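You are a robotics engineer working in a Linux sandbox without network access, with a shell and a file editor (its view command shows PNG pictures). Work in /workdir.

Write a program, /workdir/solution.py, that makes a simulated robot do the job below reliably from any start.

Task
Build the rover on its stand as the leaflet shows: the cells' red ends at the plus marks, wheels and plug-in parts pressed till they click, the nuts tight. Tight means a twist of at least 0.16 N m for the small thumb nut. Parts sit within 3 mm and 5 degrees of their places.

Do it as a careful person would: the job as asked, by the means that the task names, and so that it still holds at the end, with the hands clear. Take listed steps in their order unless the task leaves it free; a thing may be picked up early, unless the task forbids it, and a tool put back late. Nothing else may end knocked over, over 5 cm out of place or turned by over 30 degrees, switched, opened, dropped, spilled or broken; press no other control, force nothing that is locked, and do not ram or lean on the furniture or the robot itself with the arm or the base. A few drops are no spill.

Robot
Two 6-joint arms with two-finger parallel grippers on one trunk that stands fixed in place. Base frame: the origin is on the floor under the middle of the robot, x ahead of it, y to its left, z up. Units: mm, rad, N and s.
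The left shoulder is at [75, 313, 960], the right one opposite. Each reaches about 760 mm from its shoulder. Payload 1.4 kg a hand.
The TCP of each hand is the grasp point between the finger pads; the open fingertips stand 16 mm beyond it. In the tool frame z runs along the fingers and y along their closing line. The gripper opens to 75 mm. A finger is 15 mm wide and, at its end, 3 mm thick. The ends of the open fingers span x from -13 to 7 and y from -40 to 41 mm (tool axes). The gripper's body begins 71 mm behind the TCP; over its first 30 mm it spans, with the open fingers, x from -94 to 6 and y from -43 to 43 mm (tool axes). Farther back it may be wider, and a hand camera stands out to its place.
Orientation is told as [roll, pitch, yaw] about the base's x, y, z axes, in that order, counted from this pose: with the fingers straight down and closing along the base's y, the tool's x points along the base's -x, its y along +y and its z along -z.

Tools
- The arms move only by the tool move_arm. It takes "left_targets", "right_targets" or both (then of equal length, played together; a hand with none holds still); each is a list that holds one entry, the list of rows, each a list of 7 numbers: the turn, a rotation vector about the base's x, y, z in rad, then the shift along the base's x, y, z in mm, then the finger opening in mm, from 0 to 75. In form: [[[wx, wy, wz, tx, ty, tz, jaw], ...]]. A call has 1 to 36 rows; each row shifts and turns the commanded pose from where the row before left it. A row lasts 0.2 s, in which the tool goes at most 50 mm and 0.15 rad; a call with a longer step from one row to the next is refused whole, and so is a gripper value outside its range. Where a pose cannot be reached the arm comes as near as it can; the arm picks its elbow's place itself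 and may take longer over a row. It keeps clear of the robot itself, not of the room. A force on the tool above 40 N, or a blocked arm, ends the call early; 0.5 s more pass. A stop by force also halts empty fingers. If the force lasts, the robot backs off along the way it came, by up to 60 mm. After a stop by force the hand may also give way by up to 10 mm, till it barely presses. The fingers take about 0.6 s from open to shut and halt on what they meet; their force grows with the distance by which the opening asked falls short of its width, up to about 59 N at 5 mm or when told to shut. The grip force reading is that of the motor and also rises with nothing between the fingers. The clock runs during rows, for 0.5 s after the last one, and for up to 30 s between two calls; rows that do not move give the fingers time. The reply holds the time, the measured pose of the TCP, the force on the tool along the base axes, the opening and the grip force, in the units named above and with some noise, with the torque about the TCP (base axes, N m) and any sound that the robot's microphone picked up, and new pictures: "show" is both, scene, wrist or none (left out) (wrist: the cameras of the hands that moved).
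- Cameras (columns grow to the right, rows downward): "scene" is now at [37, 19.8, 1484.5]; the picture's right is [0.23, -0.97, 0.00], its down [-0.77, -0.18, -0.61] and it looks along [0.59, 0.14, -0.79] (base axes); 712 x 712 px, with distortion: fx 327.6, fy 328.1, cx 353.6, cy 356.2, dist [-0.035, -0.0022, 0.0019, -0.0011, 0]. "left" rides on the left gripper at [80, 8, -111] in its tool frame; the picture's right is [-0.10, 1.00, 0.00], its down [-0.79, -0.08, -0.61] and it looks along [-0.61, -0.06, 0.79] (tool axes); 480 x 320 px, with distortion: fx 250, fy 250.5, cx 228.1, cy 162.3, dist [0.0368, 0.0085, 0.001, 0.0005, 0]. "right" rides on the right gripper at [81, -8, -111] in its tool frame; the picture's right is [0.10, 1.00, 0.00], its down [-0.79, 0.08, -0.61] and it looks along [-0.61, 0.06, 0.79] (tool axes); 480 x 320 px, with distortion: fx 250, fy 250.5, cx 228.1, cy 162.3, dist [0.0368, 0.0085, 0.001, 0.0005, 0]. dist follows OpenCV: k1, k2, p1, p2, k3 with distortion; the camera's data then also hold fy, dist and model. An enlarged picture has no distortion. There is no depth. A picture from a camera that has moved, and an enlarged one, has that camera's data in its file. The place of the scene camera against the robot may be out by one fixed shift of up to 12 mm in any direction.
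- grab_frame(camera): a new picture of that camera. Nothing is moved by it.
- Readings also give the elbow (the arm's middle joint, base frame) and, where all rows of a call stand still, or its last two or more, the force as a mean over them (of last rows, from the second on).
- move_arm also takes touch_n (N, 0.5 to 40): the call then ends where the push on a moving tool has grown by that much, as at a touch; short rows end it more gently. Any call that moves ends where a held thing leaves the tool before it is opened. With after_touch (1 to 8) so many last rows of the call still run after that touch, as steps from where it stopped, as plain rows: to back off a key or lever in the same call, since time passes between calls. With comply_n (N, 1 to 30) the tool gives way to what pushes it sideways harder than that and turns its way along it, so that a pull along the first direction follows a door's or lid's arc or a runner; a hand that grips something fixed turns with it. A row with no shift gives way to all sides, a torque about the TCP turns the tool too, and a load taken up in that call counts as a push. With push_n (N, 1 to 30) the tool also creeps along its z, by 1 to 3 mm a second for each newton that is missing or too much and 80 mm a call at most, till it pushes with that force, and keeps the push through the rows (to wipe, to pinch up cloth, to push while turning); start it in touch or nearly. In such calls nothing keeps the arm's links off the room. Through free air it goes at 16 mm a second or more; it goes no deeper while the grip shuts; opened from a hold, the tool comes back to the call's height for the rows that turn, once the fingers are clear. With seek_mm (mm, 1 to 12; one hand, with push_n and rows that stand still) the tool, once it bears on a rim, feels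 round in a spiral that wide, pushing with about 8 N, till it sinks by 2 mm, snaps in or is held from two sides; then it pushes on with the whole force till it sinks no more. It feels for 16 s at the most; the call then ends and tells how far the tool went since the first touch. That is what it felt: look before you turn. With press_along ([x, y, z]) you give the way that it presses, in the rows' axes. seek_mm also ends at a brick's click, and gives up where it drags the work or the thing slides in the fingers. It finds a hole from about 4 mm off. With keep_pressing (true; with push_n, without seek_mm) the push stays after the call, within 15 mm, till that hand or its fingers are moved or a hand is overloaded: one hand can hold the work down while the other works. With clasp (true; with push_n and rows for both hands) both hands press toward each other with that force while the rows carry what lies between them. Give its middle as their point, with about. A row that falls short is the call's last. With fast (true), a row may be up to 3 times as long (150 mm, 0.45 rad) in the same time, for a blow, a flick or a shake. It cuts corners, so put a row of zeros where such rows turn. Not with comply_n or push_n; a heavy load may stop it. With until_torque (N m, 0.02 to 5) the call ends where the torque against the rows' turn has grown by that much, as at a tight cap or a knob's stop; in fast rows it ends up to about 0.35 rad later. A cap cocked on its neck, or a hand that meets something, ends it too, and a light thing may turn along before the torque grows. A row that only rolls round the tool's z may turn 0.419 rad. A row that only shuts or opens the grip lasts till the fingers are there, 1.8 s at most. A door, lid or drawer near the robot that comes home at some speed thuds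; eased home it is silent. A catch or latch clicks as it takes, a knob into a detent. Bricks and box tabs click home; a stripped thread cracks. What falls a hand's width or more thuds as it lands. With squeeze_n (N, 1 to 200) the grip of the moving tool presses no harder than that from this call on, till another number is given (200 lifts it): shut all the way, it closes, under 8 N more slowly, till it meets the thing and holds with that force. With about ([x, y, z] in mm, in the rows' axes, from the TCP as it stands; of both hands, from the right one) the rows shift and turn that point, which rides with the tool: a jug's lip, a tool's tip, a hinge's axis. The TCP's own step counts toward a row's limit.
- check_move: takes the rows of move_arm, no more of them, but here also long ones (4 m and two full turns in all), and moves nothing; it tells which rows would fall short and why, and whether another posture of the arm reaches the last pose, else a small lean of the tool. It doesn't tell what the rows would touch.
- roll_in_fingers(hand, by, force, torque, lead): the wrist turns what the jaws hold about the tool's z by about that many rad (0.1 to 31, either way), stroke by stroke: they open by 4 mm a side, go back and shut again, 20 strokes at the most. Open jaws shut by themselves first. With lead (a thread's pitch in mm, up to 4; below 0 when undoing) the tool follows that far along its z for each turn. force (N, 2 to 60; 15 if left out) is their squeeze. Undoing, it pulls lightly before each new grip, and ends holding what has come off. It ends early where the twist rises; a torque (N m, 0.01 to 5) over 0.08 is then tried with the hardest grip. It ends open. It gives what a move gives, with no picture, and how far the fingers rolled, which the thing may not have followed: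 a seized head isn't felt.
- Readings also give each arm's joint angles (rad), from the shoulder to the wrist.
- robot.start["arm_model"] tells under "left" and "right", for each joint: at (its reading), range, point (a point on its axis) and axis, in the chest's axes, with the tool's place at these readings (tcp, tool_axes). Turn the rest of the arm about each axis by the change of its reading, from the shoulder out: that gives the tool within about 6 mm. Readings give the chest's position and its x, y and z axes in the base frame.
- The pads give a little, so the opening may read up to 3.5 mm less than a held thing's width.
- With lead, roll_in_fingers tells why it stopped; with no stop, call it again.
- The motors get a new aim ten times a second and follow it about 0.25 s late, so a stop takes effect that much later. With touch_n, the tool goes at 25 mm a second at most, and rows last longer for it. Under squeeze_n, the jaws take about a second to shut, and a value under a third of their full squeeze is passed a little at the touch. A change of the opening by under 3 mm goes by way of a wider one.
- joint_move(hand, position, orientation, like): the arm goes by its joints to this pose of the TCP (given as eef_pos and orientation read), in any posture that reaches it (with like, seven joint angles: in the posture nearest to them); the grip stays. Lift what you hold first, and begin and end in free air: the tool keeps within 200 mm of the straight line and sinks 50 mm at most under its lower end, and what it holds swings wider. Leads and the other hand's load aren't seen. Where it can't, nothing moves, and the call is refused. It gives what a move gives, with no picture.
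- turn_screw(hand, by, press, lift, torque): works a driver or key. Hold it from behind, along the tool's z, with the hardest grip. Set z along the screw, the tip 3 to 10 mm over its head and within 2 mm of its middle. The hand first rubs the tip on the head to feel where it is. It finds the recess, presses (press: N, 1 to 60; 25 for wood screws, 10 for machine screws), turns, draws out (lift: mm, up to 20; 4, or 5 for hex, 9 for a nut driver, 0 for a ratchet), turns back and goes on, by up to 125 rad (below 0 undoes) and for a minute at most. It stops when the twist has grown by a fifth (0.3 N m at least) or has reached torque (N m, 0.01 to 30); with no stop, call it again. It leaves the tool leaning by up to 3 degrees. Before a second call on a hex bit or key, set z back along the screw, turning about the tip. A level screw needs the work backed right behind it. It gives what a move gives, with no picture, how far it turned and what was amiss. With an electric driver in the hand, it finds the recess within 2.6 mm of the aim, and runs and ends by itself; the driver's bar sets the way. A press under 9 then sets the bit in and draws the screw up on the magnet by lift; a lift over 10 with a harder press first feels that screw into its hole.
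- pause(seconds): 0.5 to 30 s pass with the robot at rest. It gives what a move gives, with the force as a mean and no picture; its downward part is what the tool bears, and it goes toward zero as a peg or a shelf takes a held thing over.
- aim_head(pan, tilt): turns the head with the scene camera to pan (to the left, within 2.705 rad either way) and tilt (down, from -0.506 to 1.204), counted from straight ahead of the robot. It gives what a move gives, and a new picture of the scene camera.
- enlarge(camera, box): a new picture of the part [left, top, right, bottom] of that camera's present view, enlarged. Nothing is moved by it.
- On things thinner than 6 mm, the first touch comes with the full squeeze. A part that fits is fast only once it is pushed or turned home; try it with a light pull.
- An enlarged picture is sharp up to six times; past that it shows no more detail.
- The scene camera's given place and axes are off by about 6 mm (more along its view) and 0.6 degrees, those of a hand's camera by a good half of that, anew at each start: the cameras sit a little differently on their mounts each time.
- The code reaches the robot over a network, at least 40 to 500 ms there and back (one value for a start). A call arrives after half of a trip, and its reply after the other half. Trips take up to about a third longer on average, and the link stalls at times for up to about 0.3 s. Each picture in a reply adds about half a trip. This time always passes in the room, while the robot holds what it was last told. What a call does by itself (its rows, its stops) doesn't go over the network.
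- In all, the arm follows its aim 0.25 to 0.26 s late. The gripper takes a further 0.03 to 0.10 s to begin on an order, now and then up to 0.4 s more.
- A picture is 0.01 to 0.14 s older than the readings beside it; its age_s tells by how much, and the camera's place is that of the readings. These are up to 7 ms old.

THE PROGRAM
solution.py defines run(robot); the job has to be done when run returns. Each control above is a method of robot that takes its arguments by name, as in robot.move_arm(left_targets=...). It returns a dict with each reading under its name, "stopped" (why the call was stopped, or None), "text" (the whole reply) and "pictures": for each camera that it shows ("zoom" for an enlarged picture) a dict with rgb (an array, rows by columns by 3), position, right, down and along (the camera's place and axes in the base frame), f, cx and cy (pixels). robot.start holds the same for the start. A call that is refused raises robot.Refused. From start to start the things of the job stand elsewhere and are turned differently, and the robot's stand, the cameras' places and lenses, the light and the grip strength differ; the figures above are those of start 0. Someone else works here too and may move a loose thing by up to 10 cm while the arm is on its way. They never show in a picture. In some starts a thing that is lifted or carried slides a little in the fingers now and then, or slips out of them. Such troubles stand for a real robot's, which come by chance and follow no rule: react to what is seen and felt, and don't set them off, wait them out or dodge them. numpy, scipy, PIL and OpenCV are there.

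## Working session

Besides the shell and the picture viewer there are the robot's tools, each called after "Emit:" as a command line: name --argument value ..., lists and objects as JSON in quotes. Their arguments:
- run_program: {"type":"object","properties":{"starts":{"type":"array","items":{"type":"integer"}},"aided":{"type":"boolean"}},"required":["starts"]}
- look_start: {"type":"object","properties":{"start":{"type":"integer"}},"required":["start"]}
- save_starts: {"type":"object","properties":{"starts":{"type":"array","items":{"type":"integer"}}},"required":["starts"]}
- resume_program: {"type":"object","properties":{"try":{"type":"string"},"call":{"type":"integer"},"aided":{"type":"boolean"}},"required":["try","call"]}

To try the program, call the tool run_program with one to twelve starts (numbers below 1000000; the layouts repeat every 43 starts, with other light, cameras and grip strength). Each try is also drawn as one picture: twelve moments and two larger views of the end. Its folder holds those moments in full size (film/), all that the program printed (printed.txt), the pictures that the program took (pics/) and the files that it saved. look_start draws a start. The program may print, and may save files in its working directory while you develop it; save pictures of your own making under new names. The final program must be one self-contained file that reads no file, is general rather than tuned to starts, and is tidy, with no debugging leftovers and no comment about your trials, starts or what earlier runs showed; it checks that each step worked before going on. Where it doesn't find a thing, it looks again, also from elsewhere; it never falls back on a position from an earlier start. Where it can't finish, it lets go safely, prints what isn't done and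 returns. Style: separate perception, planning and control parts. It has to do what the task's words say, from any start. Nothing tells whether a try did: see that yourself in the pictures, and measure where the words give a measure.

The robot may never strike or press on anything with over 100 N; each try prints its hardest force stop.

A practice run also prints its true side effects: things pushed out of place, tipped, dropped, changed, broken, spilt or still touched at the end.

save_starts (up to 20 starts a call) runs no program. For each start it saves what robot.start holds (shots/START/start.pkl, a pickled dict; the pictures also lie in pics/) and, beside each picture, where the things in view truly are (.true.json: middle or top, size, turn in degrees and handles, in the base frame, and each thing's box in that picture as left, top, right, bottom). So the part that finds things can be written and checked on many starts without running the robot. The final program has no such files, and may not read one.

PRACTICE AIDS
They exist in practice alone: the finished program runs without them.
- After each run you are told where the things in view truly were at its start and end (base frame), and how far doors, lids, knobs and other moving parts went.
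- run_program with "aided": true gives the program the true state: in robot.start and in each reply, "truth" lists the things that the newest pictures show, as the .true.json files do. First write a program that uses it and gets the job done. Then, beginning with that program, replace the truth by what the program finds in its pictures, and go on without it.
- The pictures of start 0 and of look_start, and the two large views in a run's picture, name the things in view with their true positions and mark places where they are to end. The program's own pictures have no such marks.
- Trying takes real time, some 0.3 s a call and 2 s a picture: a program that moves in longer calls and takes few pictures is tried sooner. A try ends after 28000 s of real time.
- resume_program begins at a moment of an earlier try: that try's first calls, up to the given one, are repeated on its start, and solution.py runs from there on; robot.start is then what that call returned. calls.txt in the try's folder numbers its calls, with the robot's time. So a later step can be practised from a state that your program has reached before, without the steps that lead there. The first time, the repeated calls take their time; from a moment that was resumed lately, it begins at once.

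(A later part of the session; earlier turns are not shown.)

```bash
cd /workdir; ls; wc -l src/*.py dev/*.py; cat src/a_geometry.py src/b_models.py
```

```text
dev
pics
runs
shots
solution.py
src
start0
tmp
   154 src/a_geometry.py
   215 src/b_models.py
   335 src/c_vision.py
   387 src/d_bench.py
   233 src/e_arm.py
    88 src/f_eyes.py
   279 src/g_plan.py
   142 src/h_work.py
    19 dev/base.py
    64 dev/bundle.py
    32 dev/kin.py
    10 dev/mont.py
     9 dev/overlay.py
    17 dev/plot.py
   113 dev/pmodels.py
    17 dev/rect.py
    70 dev/rig.py
    12 dev/sol_main.py
  2196 total
import copy
import functools
import itertools
import re

import cv2
import numpy as np
from scipy.spatial import ConvexHull
from scipy.spatial.transform import Rotation


# ======================================================================
# Geometry: rigid poses and bodies made of convex solids (mm, rad)
# ======================================================================

def unit(v):
    v = np.asarray(v, float)
    return v / np.maximum(np.linalg.norm(v, axis=-1, keepdims=True), 1e-12)


def turn(vector):
    return Rotation.from_rotvec(np.array(vector, float)).as_matrix()


def turn_of(matrix):
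    return Rotation.from_matrix(np.array(matrix[:3, :3])).as_rotvec()


def rot_x(a):
    c, s = np.cos(a), np.sin(a)
    return np.array([[1, 0, 0], [0, c, -s], [0, s, c]])


def rot_y(a):
    c, s = np.cos(a), np.sin(a)
    return np.array([[c, 0, s], [0, 1, 0], [-s, 0, c]])


def rot_z(a):
    c, s = np.cos(a), np.sin(a)
    return np.array([[c, -s, 0], [s, c, 0], [0, 0, 1]])


def pose(place=(0, 0, 0), axes=None):
    T = np.eye(4)
    T[:3, 3] = place
    if axes is not None:
        T[:3, :3] = axes
    return T


def inverse(T):
    return pose(-T[:3, :3].T @ T[:3, 3], T[:3, :3].T)


def apply(T, points):
    return np.asarray(points, float) @ T[:3, :3].T + T[:3, 3]


def nudged(T, step):
    """T turned about its own origin by step[:3] and shifted by step[3:], in the parent's axes."""
    return pose(T[:3, 3] + step[3:], turn(step[:3]) @ T[:3, :3])


def shifted(T, shift):
    return pose(T[:3, 3] + shift, T[:3, :3])


def difference(A, B):
    """The step that nudges pose B into pose A."""
    return np.r_[turn_of(A[:3, :3] @ B[:3, :3].T), A[:3, 3] - B[:3, 3]]


def heading(T):
    return np.arctan2(T[1, 0] - T[0, 1], T[0, 0] + T[1, 1])


def length(v):
    return float(np.linalg.norm(v))


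class Solid:
    """The convex hull of some points. A plain solid hides things but offers no edges of its own."""

    def __init__(self, points, colour, plain=False, shiny=False):
        self.points = np.asarray(points, float)
        self.colour, self.plain, self.shiny = colour, plain, shiny

    def at(self, place=(0, 0, 0), axes=None):
        return Solid(apply(pose(place, axes), self.points), self.colour, self.plain, self.shiny)


def prism(outline, z0, z1, colour, **kind):
    return Solid([(x, y, z) for z in (z0, z1) for x, y in outline], colour, **kind)


def box(x0, x1, y0, y1, z0, z1, colour, **kind):
    return prism([(x0, y0), (x1, y0), (x1, y1), (x0, y1)], z0, z1, colour, **kind)


def lathe(profile, colour, sides=24, **kind):
    """A solid of revolution about z from (radius, z) pairs."""
    a = np.arange(sides) * 2 * np.pi / sides
    mean = 2 / (1 + np.cos(np.pi / sides))
    return Solid(np.vstack([np.c_[r * mean * np.cos(a), r * mean * np.sin(a), np.full(sides, z)]
                            for r, z in profile]), colour, **kind)


def cylinder(r, z0, z1, colour, sides=24, **kind):
    return lathe([(r, z0), (r, z1)], colour, sides, **kind)


def rounded(corners, radius, steps=5):
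    """An anticlockwise outline with its corners rounded."""
    corners, points = np.asarray(corners, float), []
    for i, c in enumerate(corners):
        a, b = unit(c - corners[i - 1]), unit(corners[(i + 1) % len(corners)] - c)
        bend = np.arccos(a @ b)
        middle = c + unit(b - a) * radius / np.cos(bend / 2)
        angles = np.arctan2(-a[0], a[1]) + np.linspace(0, bend, steps)
        points += list(middle + radius * np.c_[np.cos(angles), np.sin(angles)])
    return points


class Shape:
    """Solids compiled into flat arrays of corners, faces and edges."""

    def __init__(self, solids):
        self.solids = solids
        planes, edges, sides, owner, self.face_ranges, self.point_ranges = [], [], [], [], [], []
        n_points = n_faces = 0
        for k, solid in enumerate(solids):
            hull = ConvexHull(solid.points)
            _, first, face = np.unique(np.round(hull.equations, 5) + 0.0, axis=0,
                                       return_index=True, return_inverse=True)
            face = face.ravel()
            for corner in range(3):
                other = face[hull.neighbors[:, corner]]
                keep = (face < other) & (not solid.plain)
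                edges.append(np.delete(hull.simplices, corner, axis=1)[keep] + n_points)
                sides.append(np.c_[face, other][keep] + n_faces)
            planes.append(hull.equations[first])
            owner += [k] * len(first)
            self.face_ranges.append((n_faces, n_faces + len(first)))
            self.point_ranges.append((n_points, n_points + len(solid.points)))
            n_points += len(solid.points)
            n_faces += len(first)
        self.points = np.vstack([s.points for s in solids])
        self.planes, self.edges, self.sides = np.vstack(planes), np.vstack(edges), np.vstack(sides)
        self.owner = np.array(owner)
        self.colours = np.array([s.colour or (np.nan,) * 3 for s in solids], float)[self.owner]
        self.shiny = np.array([s.shiny for s in solids])[self.owner]
        normals = self.planes[:, :3]
        self.sharp = np.sum(normals[self.sides[:, 0]] * normals[self.sides[:, 1]], axis=1) < 0.6
from a_geometry import *


# ======================================================================
# The kit and the hand: shapes, colours, ways to hold each part, and the leaflet's steps
# ======================================================================

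RED, BLACK, WHITE, HOLE = (180, 62, 56), (60, 60, 59), (232, 230, 222), (32, 20, 18)
MAT, WOOD, STEEL, BRASS = (48, 84, 64), (160, 137, 101), (160, 158, 150), (180, 132, 38)
TEAL, PURPLE, GREEN, BLUE = (42, 150, 142), (109, 59, 159), (50, 130, 66), (52, 84, 165)
ORANGE, YELLOW, NYLON, PLUG = (225, 119, 42), (235, 185, 32), (204, 201, 191), (38, 38, 38)

X, Y, Z = np.eye(3)
ALONG_Y, HALF_TURN = rot_x(-np.pi / 2), rot_z(np.pi)

CHASSIS_HEIGHT, BOARD_HEIGHT = 35.4, 10.0
POSTS = [(70, 0), (-16, 50), (-16, -50)]
POST_HEIGHT, DECK_LEVEL, DECK_THICKNESS = 39.5, 28.0, 5.0


def both_sides(solids):
    return solids + [Solid(s.points * [1, -1, 1], s.colour, s.plain, s.shiny) for s in solids]


def placed(solids, place=(0, 0, 0), axes=None):
    return [s.at(place, axes) for s in solids]


def keyed(half_x, half_y, cut):
    """A rectangle with the corner cut off that keys a plug."""
    return [(half_x, -half_y), (half_x, half_y), (cut - half_x, half_y), (-half_x, half_y - cut), (-half_x, -half_y)]


def chassis_solids():
    """The chassis on its stand; z is 0 on the plate, and the rover's nose points along -x."""
    plate = rounded([(94, -66), (94, 66), (-52, 66), (-102, 48), (-102, -48), (-52, -66)], 8)
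    solids = [prism(plate, -5, 0, RED), box(-100, 98.5, -54, 54, -CHASSIS_HEIGHT, 8.6 - CHASSIS_HEIGHT, (50, 45, 45)),
              cylinder(10.2, 0, 0.05, HOLE).at((-65, 0, 0)), prism(keyed(4.25, 18.25, 3.3), 0, 0.05, HOLE).at((-90, 0, 0))]
    for x in (-80, 80):
        solids += both_sides(placed([cylinder(3.5, 0, 0.05, (70, 30, 28), 16),
                                     cylinder(2, 0, 0.1, STEEL, 8, plain=True, shiny=True)], (x, 40, 0)))
    for x, y in POSTS:
        solids += placed([cylinder(2.85, 0, 30.2, (150, 45, 40), 12),
                          lathe([(2.85, 30.2), (2.85, 37.8), (2, POST_HEIGHT)], STEEL, 12, shiny=True)], (x, y, 0))
    cell_bay = [box(-9, 9, -32.2, 32.2, 0, 0.1, BLACK)] + both_sides(
        [box(-7.7, 7.7, 33.4, 36.3, 0, 13.8, BLACK), box(9.6, 12.2, 22.2, 27.7, 0, 9, BLACK),
         box(-12.2, -9.6, 22.2, 27.7, 0, 9, BLACK)])
    plus = [box(-4.7, 4.7, -1.1, 1.1, 0, 0.1, WHITE), box(-1.1, 1.1, -4.7, 4.7, 0, 0.1, WHITE)]
    solids += placed(cell_bay, (-32, 0, 0)) + placed(cell_bay, (3, 0, 0))
    solids += placed(plus, (-35, -44, 0)) + placed(plus, (8, -44, 0))
    motor_bay = [box(-12.4, 12.4, 9.4, 62, 0, 0.1, BLACK), box(-12.5, 12.5, 6.7, 9.4, 0, 10.8, BLACK)]
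    for s in (1, -1):
        motor_bay += [box(13.2 * s, 15.7 * s, 12.2, 21.7, 0, 10.6, BLACK), box(13.2 * s, 15.7 * s, 50.3, 62.4, 0, 10.6, BLACK),
                      box(6 * s, 15.6 * s, 62.6, 65.1, 0, 10.7, BLACK)]
    return solids + placed(both_sides(motor_bay), (39, 0, 0))


class Kind:
    """A type of part.

    pinches: (point between the pads, closing direction, width, cost) for each way to hold it.
    bites: (how far beyond the TCP that point lies, cost).
    axis: the axis about which it is round, if any. twins: further turns that map it onto itself.
    mark: the colour by which it is spotted. depth: how far it slides from first contact till it is home.
    """

    def __init__(self, name, solids, pinches, mark, depth, axis=None, twins=(), clicks=True, bites=((11, 0),)):
        self.name, self.shape, self.pinches, self.mark, self.bites = name, Shape(solids), pinches, mark, bites
        self.depth, self.axis, self.twins, self.clicks = depth, axis, [np.eye(3), *twins], clicks
        self.middle = (self.shape.points.min(axis=0) + self.shape.points.max(axis=0)) / 2
        self.radius = np.linalg.norm(self.shape.points - self.middle, axis=1).max()


def upright_pinches(x, heights, closing, width, cost=0.0):
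    """Pinches one over the other: the higher, the less sure."""
    return [((x, 0, z), closing, width, cost + 0.25 * k) for k, z in enumerate(heights)]


CELL = Kind(
    "cell", placed([cylinder(8.85, -16.8, 32.5, TEAL), cylinder(8.85, -32.3, -16.8, (195, 54, 46)),
                    cylinder(7.3, 32, 32.6, STEEL, shiny=True)], axes=ALONG_Y),
    [((0, 0, 0), X, 18, 0)], TEAL, 12, axis=Y, bites=((11, 0), (13, 0.5)))

MOTOR = Kind(
    "motor", [box(-12.5, 12.5, -22, 0, -12.5, 12.5, (170, 125, 35), shiny=True)] + placed(
        [cylinder(12.4, -51.8, -22, STEEL, shiny=True), cylinder(4.9, 0, 5.6, STEEL, 12, shiny=True),
         cylinder(2.5, 5.6, 16.4, STEEL, 12, shiny=True)], axes=ALONG_Y),
    [((0, -26, 0), X, 25, 0), ((0, -26, 3), X, 25, 0.3)]
    + [((0, -30, 0), rot_y(a) @ X, 25, 0.5) for a in np.radians([-36, -30, -24, -18, -10, 10, 18, 24, 30, 36])],
    BRASS, 11, twins=[rot_y(k * np.pi / 2) for k in (1, 2, 3)], bites=((11, 0), (13.5, 0.5)))

WHEEL = Kind(
    "wheel", placed([lathe([(26, -9), (27.9, -7), (27.9, 7), (26, 9)], (48, 48, 48), 40),
                     cylinder(21, -9.1, 9.1, YELLOW, 32)], axes=ALONG_Y),
    [((0, 0, 0), X, 56, 0)], YELLOW, 11, axis=Y, bites=((5, 0), (11, 0.5)))

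SPACER = Kind(
    "spacer", [cylinder(6.2, -13.95, 13.95, (135, 122, 100), shiny=True), cylinder(6.18, -14, 14, STEEL, shiny=True),
               cylinder(3.3, -14.05, 14.05, (58, 55, 48), 16)],
    upright_pinches(0, (5, 8), X, 12), STEEL, POST_HEIGHT, axis=Z, twins=[rot_x(np.pi)], clicks=False,
    bites=((9, 0), (11.5, 0.1), (14, 0.8)))

NUT = Kind(
    "nut", [cylinder(11.1, -6.5, 6.5, BRASS, shiny=True), cylinder(3.3, -6.55, 6.55, (60, 40, 15), 16)],
    upright_pinches(0, (1.5, 3, 4.5), X, 22.5), BRASS, POST_HEIGHT - DECK_LEVEL - DECK_THICKNESS,
    axis=Z, twins=[rot_x(np.pi)], clicks=False)

DECK = Kind(
    "deck", [prism(rounded([(84, -62), (84, 62), (-44, 62), (-44, -62)], 8), 0, DECK_THICKNESS, NYLON),
             prism(keyed(16.5, 21.6, 7), 5, 15, PLUG).at((20.2, 0, 0)), prism(keyed(8.5, 12.6, 6.4), 5, 15, PLUG).at((-28.7, 0, 0)),
             cylinder(9.45, 5, 15, PLUG).at((62.2, -41, 0))]
    + [cylinder(3.3, -0.05, 5.05, (58, 55, 48), 16).at((x, y, 0)) for x, y in POSTS],
    upright_pinches(20.2, (12.5, 14), Y, 43.2) + upright_pinches(20.2, (12.5, 14), X, 33, 0.1)
    + upright_pinches(-26.5, (12.5, 14), Y, 25.2, 1.5),
    NYLON, POST_HEIGHT - DECK_LEVEL, clicks=False)

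LINE_SENSOR = Kind(
    "line sensor", [prism(keyed(4, 18, 3.3), 0, 9.5, PLUG), box(-6.9, 6.9, -22.9, 22.9, 9.5, 20.2, PURPLE)]
    + [box(1.6, 4.9, y - 1.65, y + 1.65, 20.2, 20.3, WHITE) for y in (-16, -8, 0, 8, 16)],
    upright_pinches(0, (16.5, 18), X, 14) + upright_pinches(0, (16.5, 18), Y, 46, 0.2), PURPLE, 9.5)

CASTER = Kind(
    "caster", [lathe([(4, 0), (6, 2), (7.3, 4.5)], STEEL, 16, plain=True, shiny=True), cylinder(10, 4.5, 14.5, NYLON),
               lathe([(13.4, 14.5), (13.4, 25.5), (12.7, 26.2)], NYLON, 32)],
    upright_pinches(0, (21, 22.5), X, 27), NYLON, 14.5, axis=Z)

MODULE = Kind(
    "control module", [prism(keyed(13, 18, 4.5), 0, 7.2, PLUG), box(-16.9, 16.9, -21.9, 21.9, 7.2, 16.5, GREEN),
                       box(-3.9, 10, -2.8, 11.1, 16.5, 17.7, BLACK), box(-5.3, 11.6, -4.3, 12.5, 16.5, 16.8, STEEL, shiny=True),
                       box(6.7, 15.6, -15.9, -7.9, 16.5, 19.3, STEEL, shiny=True),
                       box(-3.9, 0.2, -13.9, -9.9, 16.5, 18.4, (195, 54, 46))],
    upright_pinches(0, (13.5, 15), Y, 44) + upright_pinches(0, (13.5, 15), X, 34, 0.1), GREEN, 7.2)

RANGER = Kind(
    "distance sensor", [prism(keyed(5, 10, 3.3), 0, 7.2, PLUG), box(-8.9, 8.9, -12.7, 12.7, 7.2, 14.4, BLUE),
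                        box(3.1, 6, -21.8, 21.8, 15, 34.7, BLUE)]
    + both_sides(placed([cylinder(7.9, -7.85, 3.1, STEEL, shiny=True), cylinder(6.25, -7.95, -7.85, PLUG)],
                        (0, 12.5, 25.4), rot_y(np.pi / 2))),
    upright_pinches(2.5, (23, 27), Y, 43.6), BLUE, 7.2)

BEACON = Kind(
    "beacon", [cylinder(6.5, 0, 7, PLUG), cylinder(10.6, 7, 11.8, PLUG),
               lathe([(10.4, 11.8), (10.4, 23.8), (9.7, 26.4), (7.8, 28.3), (5.2, 29)], ORANGE)],
    upright_pinches(0, (17, 20), X, 21), ORANGE, 7, axis=Z)


class Seat:
    """Where a part belongs, in the chassis's frame, and the direction from which it comes."""

    def __init__(self, name, kind, place, axes=None, entry=Z):
        self.name, self.kind, self.pose, self.entry = name, kind, pose(place, axes), entry


ON_DECK = DECK_LEVEL + 7.8
POST_NAMES = ("rear", "left", "right")
STEPS = [
    Seat("rear cell", CELL, (3, 0, 9)), Seat("front cell", CELL, (-32, 0, 9)),
    Seat("line sensor", LINE_SENSOR, (-90, 0, -9.5)), Seat("caster", CASTER, (-65, 0, -14.5)),
    Seat("left motor", MOTOR, (39, 62, 12.5)), Seat("right motor", MOTOR, (39, -62, 12.5), HALF_TURN),
    Seat("left wheel", WHEEL, (39, 76.6, 12.5), entry=Y), Seat("right wheel", WHEEL, (39, -76.6, 12.5), HALF_TURN, -Y),
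    *[Seat(name + " spacer", SPACER, (x, y, 14)) for name, (x, y) in zip(POST_NAMES, POSTS)],
    Seat("deck", DECK, (0, 0, DECK_LEVEL)),
    *[Seat(name + " nut", NUT, (x, y, DECK_LEVEL + DECK_THICKNESS + 6.5)) for name, (x, y) in zip(POST_NAMES, POSTS)],
    Seat("beacon", BEACON, (62.2, -41, ON_DECK)), Seat("distance sensor", RANGER, (-28.7, 0, ON_DECK)),
    Seat("control module", MODULE, (20.2, 0, ON_DECK))]


class Tray:
    """A wooden board with nests for parts; z is 0 on its top. side is +1 left of the chassis."""

    def __init__(self, side, bounds, fittings, nests):
        self.side, self.bounds = side, bounds
        self.nests = [(kind, pose(place, axes)) for kind, place, axes in nests]
        rims = [rim.at((*at[:2, 3], 0), at[:3, :3]) for kind, at in self.nests for rim in NEST_RIMS.get(kind, [])]
        self.shape = Shape([box(*bounds, -BOARD_HEIGHT, 0, WOOD)] + fittings + rims)


def rim(x0, x1, y0, y1, height):
    return box(x0, x1, y0, y1, 0, height, (140, 115, 85), plain=True)


NEST_RIMS = {
    CELL: both_sides([rim(9.5, 15, 22, 28, 6), rim(-15, -9.5, 22, 28, 6)]),
    MOTOR: [rim(s * 13.2, s * 19, y0, y1, 8) for s in (1, -1) for y0, y1 in ((-50, -40), (-12, 3))],
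    WHEEL: both_sides([rim(-17, 17, 9.5, 12.5, 8)]) + [rim(s * 20, s * 26, -9, 9, 8) for s in (1, -1)],
    LINE_SENSOR: [rim(-7.5, 7.5, -21.5, 21.5, 6)], MODULE: [rim(-17, 17, -22, 22, 5)],
    RANGER: [rim(-9, 9, -13, 13, 5)], BEACON: [rim(-7.5, 7.5, -7.5, 7.5, 5)]}

TRAYS = [
    Tray(+1, (-255, 44.3, -60, 179.7),
         placed([cylinder(14.9, 0, 16.7, (175, 152, 113)), cylinder(10.8, 16.7, 16.75, (85, 68, 45))], (-215.2, -5, 0))
         + [cylinder(2.2, 0, 8, STEEL, 8, plain=True, shiny=True).at((0, y, 0)) for y in (0, 60, 120)],
         [(CELL, (-219, 119.6, 9), None), (CELL, (-164, 119.6, 9), None), (LINE_SENSOR, (-155, -5, 0), None),
          (MOTOR, (-85, 31.9, 12.5), None), (WHEEL, (-81.2, 130.1, 28), None)]),
    Tray(-1, (-104.8, 194.6, -144.8, 94.8), [],
         [(NUT, (0, y, 6.5), None) for y in (-60, 0, 60)]
         + [(MODULE, (57, 50, 0), None), (RANGER, (115, 50, 0), None), (BEACON, (167, 50, 0), None),
            (DECK, (91.8, -73.1, 12), None), (MOTOR, (-70, 13.2, 12.5), HALF_TURN), (WHEEL, (-53.8, -95.1, 28), HALF_TURN)])]

CHASSIS = Shape(chassis_solids())

# A finger's cross-sections in the tool frame: z, its span in x, and its span in y beyond half the opening.
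FINGER_SECTIONS = np.array([(16, -5, 4.7, 0.3, 2.2), (14.3, -6.1, 6.3, -0.15, 2.45), (-13.35, -32.5, 6.3, 0.9, 7.5),
                            (-40.6, -57.2, 5.65, 3.2, 19.6), (-53.8, -86, 6.3, 3.3, 24.3), (-68, -88, 6.4, 3.9, 24.3)])
PINCH_POINT = np.array([0, 0, 11.0])
WIDEST_JAW = 75.0


def finger_shape(side):
    rings = [[(x, side * y, z) for x in (x0, x1) for y in (y0, y1)] for z, x0, x1, y0, y1 in FINGER_SECTIONS]
    return Shape([Solid(a + b, (52, 52, 54)) for a, b in zip(rings, rings[1:])])


FINGERS = {side: finger_shape(side) for side in (1, -1)}
PALM = Shape([box(-94, 6, -43, 43, -100, -68, None, plain=True)])
```

```bash
cd /workdir; cat src/c_vision.py
```

```text
from b_models import *


# ======================================================================
# Perception: fitting the edges of known shapes to pictures
# ======================================================================

class View:
    """An undistorted picture with the place that the robot reports for its camera."""

    def __init__(self, picture):
        rgb = np.ascontiguousarray(picture["rgb"])
        self.f, self.centre = picture["f"], np.array([picture["cx"], picture["cy"]], float)
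        if "dist" in picture:
            lens = np.array([[self.f, 0, picture["cx"]], [0, picture["fy"], picture["cy"]], [0, 0, 1]])
            ideal = lens.copy()
            ideal[1, 1] = self.f
            rgb = cv2.undistort(rgb, lens, np.asarray(picture["dist"], float), None, ideal)
        self.image = rgb
        self.size = np.array(rgb.shape[1::-1])
        u, _, v = np.linalg.svd(np.c_[picture["right"], picture["down"], picture["along"]])
        self.reported = pose(picture["position"], u @ v)
        self.blurs = {}

    @classmethod
    def joined(cls, pictures, wide):
        """One view made of several enlargements of a wide view, all brought to its exposure."""
        views = [cls(p) for p in pictures]
        whole = views[0]
        low = np.min([v.rays((0, 0))[:2] for v in views], axis=0) * whole.f
        high = np.max([v.rays(v.size - 1)[:2] for v in views], axis=0) * whole.f
        size = (high - low).astype(int)
        image = np.zeros((size[1], size[0], 3), np.uint8)
        for v in views:
            scale = whole.f / v.f
            grid = np.stack(np.meshgrid(*(np.linspace(20, n - 20, 30) for n in v.size)), axis=-1)
            gain = np.median((wide.colours(wide.pixels(v.rays(grid)), 1.2) + 1) / (v.colours(grid, 6.0) + 1), axis=(0, 1))
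            cv2.warpAffine(cv2.transform(v.image, np.diag(gain)), np.c_[scale * np.eye(2), -low - scale * v.centre], tuple(size), image,
                           borderMode=cv2.BORDER_TRANSPARENT)
        whole.image, whole.size, whole.centre = image, size, -low
        return whole

    def pixels(self, points):
        return self.f * points[..., :2] / np.maximum(points[..., 2:], 1.0) + self.centre

    def rays(self, pixels):
        flat = (np.asarray(pixels, float) - self.centre) / self.f
        return np.concatenate([flat, np.ones(flat.shape[:-1] + (1,))], axis=-1)

    def holds(self, pixels, margin=0):
        return np.all((pixels >= margin) & (pixels <= self.size - 1 - margin), axis=-1)

    def colours(self, pixels, blur=0.0):
        """The picture's colours at an array of pixels of shape (rows, columns, 2)."""
        if blur not in self.blurs:
            self.blurs[blur] = cv2.GaussianBlur(self.image, (0, 0), blur) if blur else self.image
        return cv2.remap(self.blurs[blur], pixels.astype(np.float32), None, cv2.INTER_LINEAR,
                         borderMode=cv2.BORDER_REPLICATE).astype(np.float32)


class Body:
    """A shape at a pose: in the world, or in the camera's frame if it rides with the camera.

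    spread is the covariance of (turn, shift) in which a fit may move it; None keeps it fixed.
    A body with weight 0 only hides others. Bodies with a leader move along with that one.
    """

    def __init__(self, shape, at, spread=None, riding=False, weight=1.0, leader=None):
        self.shape, self.pose, self.spread = shape, at, spread
        self.riding, self.weight, self.leader = riding, weight, leader
        self.support, self.count, self.doubt = 0.0, 0, spread

    def seen_from(self, camera):
        return self.pose if self.riding else inverse(camera) @ self.pose


def spread(turns, shifts, axes=None):
    """A covariance of (turn, shift) from deviations in degrees and mm along the given axes."""
    deviation = np.r_[np.radians(np.broadcast_to(turns, 3)), np.broadcast_to(shifts, 3)]
    frame = np.kron(np.eye(2), np.eye(3) if axes is None else axes[:3, :3])
    return frame @ np.diag(np.maximum(deviation, 1e-5) ** 2) @ frame.T


def entries(rays, normals, offsets):
    """Where rays from the origin enter a convex solid, infinite for those that miss it, and by which face."""
    slope = rays @ normals.T + 1e-12
    reach = offsets / slope
    entry = np.where(slope < 0, reach, -np.inf)
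    face = entry.argmax(axis=1)
    entry = entry[np.arange(len(rays)), face]
    return np.where((entry < np.where(slope > 0, reach, np.inf).min(axis=1)) & (entry > 0), entry, np.inf), face


def first_faces(view, T, shape, pixels, depth=None):
    """For each pixel the face of a shape that its ray meets first and before depth, or -1; lowers depth."""
    depth = np.full(len(pixels), np.inf) if depth is None else depth
    rays, faces = view.rays(pixels), np.full(len(pixels), -1)
    points = apply(T, shape.points)
    corners = view.pixels(points)
    starts = [a for a, _ in shape.point_ranges]
    low, high = np.minimum.reduceat(corners, starts), np.maximum.reduceat(corners, starts)
    behind = np.minimum.reduceat(points[:, 2], starts) < 1
    low[behind], high[behind] = -np.inf, np.inf
    normals = shape.planes[:, :3] @ T[:3, :3].T
    offsets = normals @ T[:3, 3] - shape.planes[:, 3]
    u, v = pixels.T
    for k in np.flatnonzero(np.all((high >= pixels.min(axis=0)) & (low <= pixels.max(axis=0)), axis=1)):
        near = np.flatnonzero((u >= low[k, 0]) & (u <= high[k, 0]) & (v >= low[k, 1]) & (v <= high[k, 1]))
        if len(near):
            a, b = shape.face_ranges[k]
            entry, face = entries(rays[near], normals[a:b], offsets[a:b])
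            hit = entry < depth[near]
            depth[near[hit]], faces[near[hit]] = entry[hit], face[hit] + a
    return faces


def cast(view, camera, bodies, pixels):
    """For each pixel: the depth and colour of the first surface that its ray meets, and whether it shines."""
    depth, colour, shiny = np.full(len(pixels), np.inf), np.full((len(pixels), 3), np.nan), np.zeros(len(pixels), bool)
    for body in bodies if len(pixels) else ():
        shape, T = body.shape, body.seen_from(camera)
        faces = first_faces(view, T, shape, pixels, depth)
        hit = faces >= 0
        upward = shape.planes[faces[hit], :3] @ T[:3, :3].T @ camera[2, :3]
        colour[hit] = shape.colours[faces[hit]] * (0.62 + 0.38 * np.clip(upward, -0.3, 1))[:, None]
        shiny[hit] = shape.shiny[faces[hit]]
    return depth, colour, shiny


class Outline:
    """Points on the visible edges of some bodies, with the colours expected on both sides."""

    def __init__(self, view, camera, bodies, step, side):
        found = [self.on_edges(view, camera, body, i, step) for i, body in enumerate(bodies) if body.weight]
        self.body, self.ends, self.share, self.local, self.pixel, self.normal, depth = map(np.concatenate, zip(*found))
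        offset = self.normal * side
        met, colour, shiny = cast(view, camera, bodies, np.vstack([self.pixel, self.pixel - offset, self.pixel + offset]))
        met, colour, shiny = met.reshape(3, -1), colour.reshape(3, -1, 3), shiny.reshape(3, -1)
        self.before, self.after, self.shiny = colour[1], colour[2], shiny[1] | shiny[2]
        contrast = np.linalg.norm(self.after - self.before, axis=1) / np.linalg.norm(self.after + self.before + 30, axis=1)
        self.keep((met[0] > depth - 0.2) & (np.nan_to_num(contrast) > 0.09))

    def keep(self, chosen):
        for name, values in vars(self).items():
            setattr(self, name, values[chosen])

    @staticmethod
    def on_edges(view, camera, body, index, step):
        shape, T = body.shape, body.seen_from(camera)
        points = apply(T, shape.points)
        front = (shape.planes[:, :3] @ inverse(T)[:3, 3] + shape.planes[:, 3] > 0)[shape.sides]
        ends = shape.edges[(front[:, 0] != front[:, 1]) | (front[:, 0] & shape.sharp)]
        ends = ends[points[ends, 2].min(axis=1) > 15]
        corners = view.pixels(points)[ends]
        inside = np.all((corners.max(axis=1) > 0) & (corners.min(axis=1) < view.size), axis=1)
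        ends, corners = ends[inside], corners[inside]
        along = corners[:, 1] - corners[:, 0]
        lengths = np.minimum(np.linalg.norm(along, axis=1), 2000)
        total = np.cumsum(lengths)
        marks = np.arange(step / 2, total[-1] if len(total) else 0, step)
        edge = np.searchsorted(total, marks)
        share = 1 - (total[edge] - marks) / lengths[edge]
        local = shape.points[ends[edge, 0]] * (1 - share[:, None]) + shape.points[ends[edge, 1]] * share[:, None]
        seen = apply(T, local)
        pixel = view.pixels(seen)
        good = view.holds(pixel, 3)
        normal = unit(along[edge] @ [[0, 1], [-1, 0]])
        return [v[good] for v in (np.full(len(edge), index), ends[edge], share, local, pixel, normal, seen[:, 2])]

    def light(self, view):
        """Scale the expected colours to the picture's brightness and cast."""
        seen = view.colours(np.stack([self.pixel - 3 * self.normal, self.pixel + 3 * self.normal]), 1.0)
        gain = (seen.mean(axis=(0, 1)) + 5) / (np.mean(self.before + self.after, axis=0) / 2 + 5)
        gain = np.clip(gain / gain.mean(), 0.9, 1.1) * gain.mean()
        self.before, self.after = self.before * gain, self.after * gain

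    def likeness(self, before, after):
        """From 0 to 1: how well colour steps, an array for each point, match the expected ones."""
        wanted = (self.after - self.before)[:, None]
        step = after - before
        size = np.linalg.norm(step, axis=2) + 1e-3
        agreement = np.sum(step * unit(wanted), axis=2) / size
        agreement = np.where(self.shiny[:, None], np.maximum(agreement, 0.75), np.maximum(agreement, 0))
        strength = size / (size + 0.25 * np.linalg.norm(wanted, axis=2) + 3)
        miss = 0
        for seen, expected in ((before, self.before), (after, self.after)):
            ratio = np.log((seen + 20) / (expected[:, None] + 20))
            level = ratio.mean(axis=2, keepdims=True)
            miss = miss + np.sum((ratio - level) ** 2, axis=2) / 0.3 + level[..., 0] ** 2 / 1.2
        return agreement ** 2 * strength / (1 + miss * np.where(self.shiny, 0.3, 1.0)[:, None])

    def search(self, view, reach, blur):
        """For each point the three likeliest edges along its normal: their offsets and likeness."""
        pace = blur / 2 if blur > 1 else 0.5
        n = int(np.ceil(reach / pace)) + 4
        offsets = np.arange(-n, n + 1) * pace
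        line = self.pixel[:, None] + offsets[:, None] * self.normal[:, None]
        tangent = (self.normal @ [[0, 1], [-1, 0]])[:, None] * max(1.2, blur)
        profile = sum(view.colours(line + k * tangent, blur) for k in (-1, 0, 1)) / 3
        slope = np.linalg.norm(profile[:, 4:-2] - profile[:, 2:-4], axis=2)
        left, middle, right = slope[:, :-2], slope[:, 1:-1], slope[:, 2:]
        peak = (middle > left) & (middle >= right) & view.holds(line[:, 4:-4], 2)
        score = self.likeness(profile[:, 1:-7], profile[:, 7:-1]) * peak
        place = offsets[4:-4] + pace * np.where(peak, 0.5 * (left - right) / np.minimum(left - 2 * middle + right, -1e-6), 0)
        best = np.argsort(-score, axis=1)[:, :3]
        return np.take_along_axis(place, best, 1), np.take_along_axis(score, best, 1)

    def best_shift(self, view, reach, chosen=slice(None)):
        """The shift in pixels that lays the chosen points best on the picture's edges, and how well."""
        pace = max(1.5, reach / 14)
        grid = np.arange(-reach, reach + 0.1, pace)
        shifts = np.stack(np.meshgrid(grid, grid), axis=-1).reshape(-1, 2)
        shifts = shifts[np.linalg.norm(shifts, axis=1) <= reach * 1.1]
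        part = object.__new__(Outline)
        vars(part).update(vars(self))
        part.keep(chosen)
        part.keep(slice(None, None, 1 + len(part.pixel) // 250))
        if not len(part.pixel):
            return np.zeros(2), 0.0
        at, across = part.pixel[:, None] + shifts, part.normal[:, None] * max(1.5, pace * 0.8)
        blur = round(pace * 0.5, 1)
        score = part.likeness(view.colours(at - across, blur), view.colours(at + across, blur)).mean(axis=0)
        best = np.argmax(score * (1 - 0.1 * np.sum(shifts ** 2, axis=1) / reach ** 2))
        return shifts[best], score[best]


class Fit:
    """Moves a camera and the loose bodies before it until their edges lie on those of the views."""

    EDGE_NOISE = 0.8

    def __init__(self, views, camera, camera_spread, bodies):
        self.views, self.bodies = views, bodies
        self.eye = Body(None, camera, camera_spread)
        self.free = [b for b in [self.eye] + bodies if b.spread is not None]
        self.priors = [(b.pose, np.linalg.inv(b.spread)) for b in self.free]
        self.outlines = []

    @property
    def camera(self):
        return self.eye.pose

    def slide(self, reach, body=None):
        """Coarse search: turn the camera, or shift one body, to the best place within reach pixels."""
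        view = self.views[0]
        outline = Outline(view, self.camera, self.bodies, 6, 2)
        moving = [i for i, b in enumerate(self.bodies) if (body in (b, b.leader) if body else not b.riding)]
        if len(outline.pixel) < 5:
            return self
        outline.light(view)
        du, dv = outline.best_shift(view, reach, np.isin(outline.body, moving))[0] / view.f
        if body is None:
            self.eye.pose = self.camera @ pose(axes=turn([dv, -du, 0]))
        else:
            shift = np.array([du, dv, 0]) * body.seen_from(self.camera)[2, 3]
            self.move(body, np.r_[0, 0, 0, shift if body.riding else self.camera[:3, :3] @ shift])
        return self

    def move(self, body, step):
        origin = body.pose[:3, 3]
        change = pose(origin + step[3:], turn(step[:3])) @ pose(-origin)
        for other in [self.eye] + self.bodies:
            if body in (other, other.leader):
                other.pose = change @ other.pose

    def refine(self, reaches=(12, 6, 3, 2)):
        for reach in reaches:
            blur = 2.0 if reach > 10 else 1.2 if reach > 5 else 0.6
            self.outlines = []
            for view in self.views:
                outline = Outline(view, self.camera, self.bodies, 5 if reach < 5 else 8, 1 + blur)
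                if len(outline.pixel) >= 5:
                    outline.light(view)
                    outline.offsets, outline.scores = outline.search(view, reach + 1, blur)
                    self.outlines.append((view, outline))
            if not self.outlines:
                break
            for scale in np.geomspace(reach * 0.7, max(reach * 0.2, 0.7), 4):
                self.descend(scale)
        self.judge()
        return self

    def residuals(self, view, outline, scale):
        """For each point: how far it lies from its edge, its weight, and its place before the camera."""
        frames = np.array([b.seen_from(self.camera) for b in self.bodies])[outline.body]
        seen = np.einsum("nij,nj->ni", frames[:, :3, :3], outline.local) + frames[:, :3, 3]
        moved = np.sum((view.pixels(seen) - outline.pixel) * outline.normal, axis=1)
        gaps = outline.offsets - moved[:, None]
        weights = outline.scores / (1 + (gaps / scale) ** 2) ** 2
        best = weights.argmax(axis=1)[:, None]
        return np.take_along_axis(gaps, best, 1)[:, 0], np.take_along_axis(weights, best, 1)[:, 0], seen

    def descend(self, scale):
        size = 6 * len(self.free)
        matrix, vector = np.zeros((size, size)), np.zeros(size)
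        for view, outline in self.outlines:
            gap, weight, seen = self.residuals(view, outline, scale)
            weight = weight * np.array([b.weight for b in self.bodies])[outline.body] / max(self.EDGE_NOISE, scale) ** 2
            slope = np.c_[outline.normal, -np.sum(outline.normal * seen[:, :2], axis=1) / seen[:, 2]] * view.f / seen[:, 2:]
            world, world_slope = apply(self.camera, seen), slope @ self.camera[:3, :3].T
            jacobian = np.zeros((len(gap), size))
            for k, free in enumerate(self.free):
                if free is self.eye:
                    moves, sign = [not b.riding for b in self.bodies], -1
                else:
                    moves, sign = [free in (b, b.leader) for b in self.bodies], 1
                rows = np.array(moves)[outline.body]
                point, g = (seen[rows], slope[rows]) if free.riding else (world[rows], world_slope[rows])
                jacobian[rows, 6 * k:6 * k + 6] = sign * np.c_[np.cross(point - free.pose[:3, 3], g), g]
            matrix += jacobian.T @ (jacobian * weight[:, None])
            vector += jacobian.T @ (gap * weight)
        for k, (free, (expected, firmness)) in enumerate(zip(self.free, self.priors)):
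            block = slice(6 * k, 6 * k + 6)
            matrix[block, block] += firmness
            vector[block] += firmness @ difference(expected, free.pose)
        doubt = np.linalg.inv(matrix)
        step = doubt @ vector
        for k, free in enumerate(self.free):
            block = slice(6 * k, 6 * k + 6)
            self.move(free, step[block])
            free.doubt = doubt[block, block]

    def judge(self):
        """Tell each body how many edge points it showed and what share of them the pictures bear out."""
        owners, hits = [np.zeros(0, int)], [np.zeros(0, bool)]
        for view, outline in self.outlines:
            gap, weight, _ = self.residuals(view, outline, 2.0)
            owners.append(outline.body)
            hits.append((np.abs(gap) < 1.2 + view.f / 1500) & (weight > 0.1))
        owners, hits = np.concatenate(owners), np.concatenate(hits)
        for index, body in enumerate(self.bodies):
            own = hits[owners == index]
            body.count, body.support = len(own), own.sum() / (len(own) + 2)
        fixed = hits[~np.array([b.riding for b in self.bodies], bool)[owners]]
        self.eye.count, self.eye.support = len(fixed), fixed.sum() / (len(fixed) + 2)
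```

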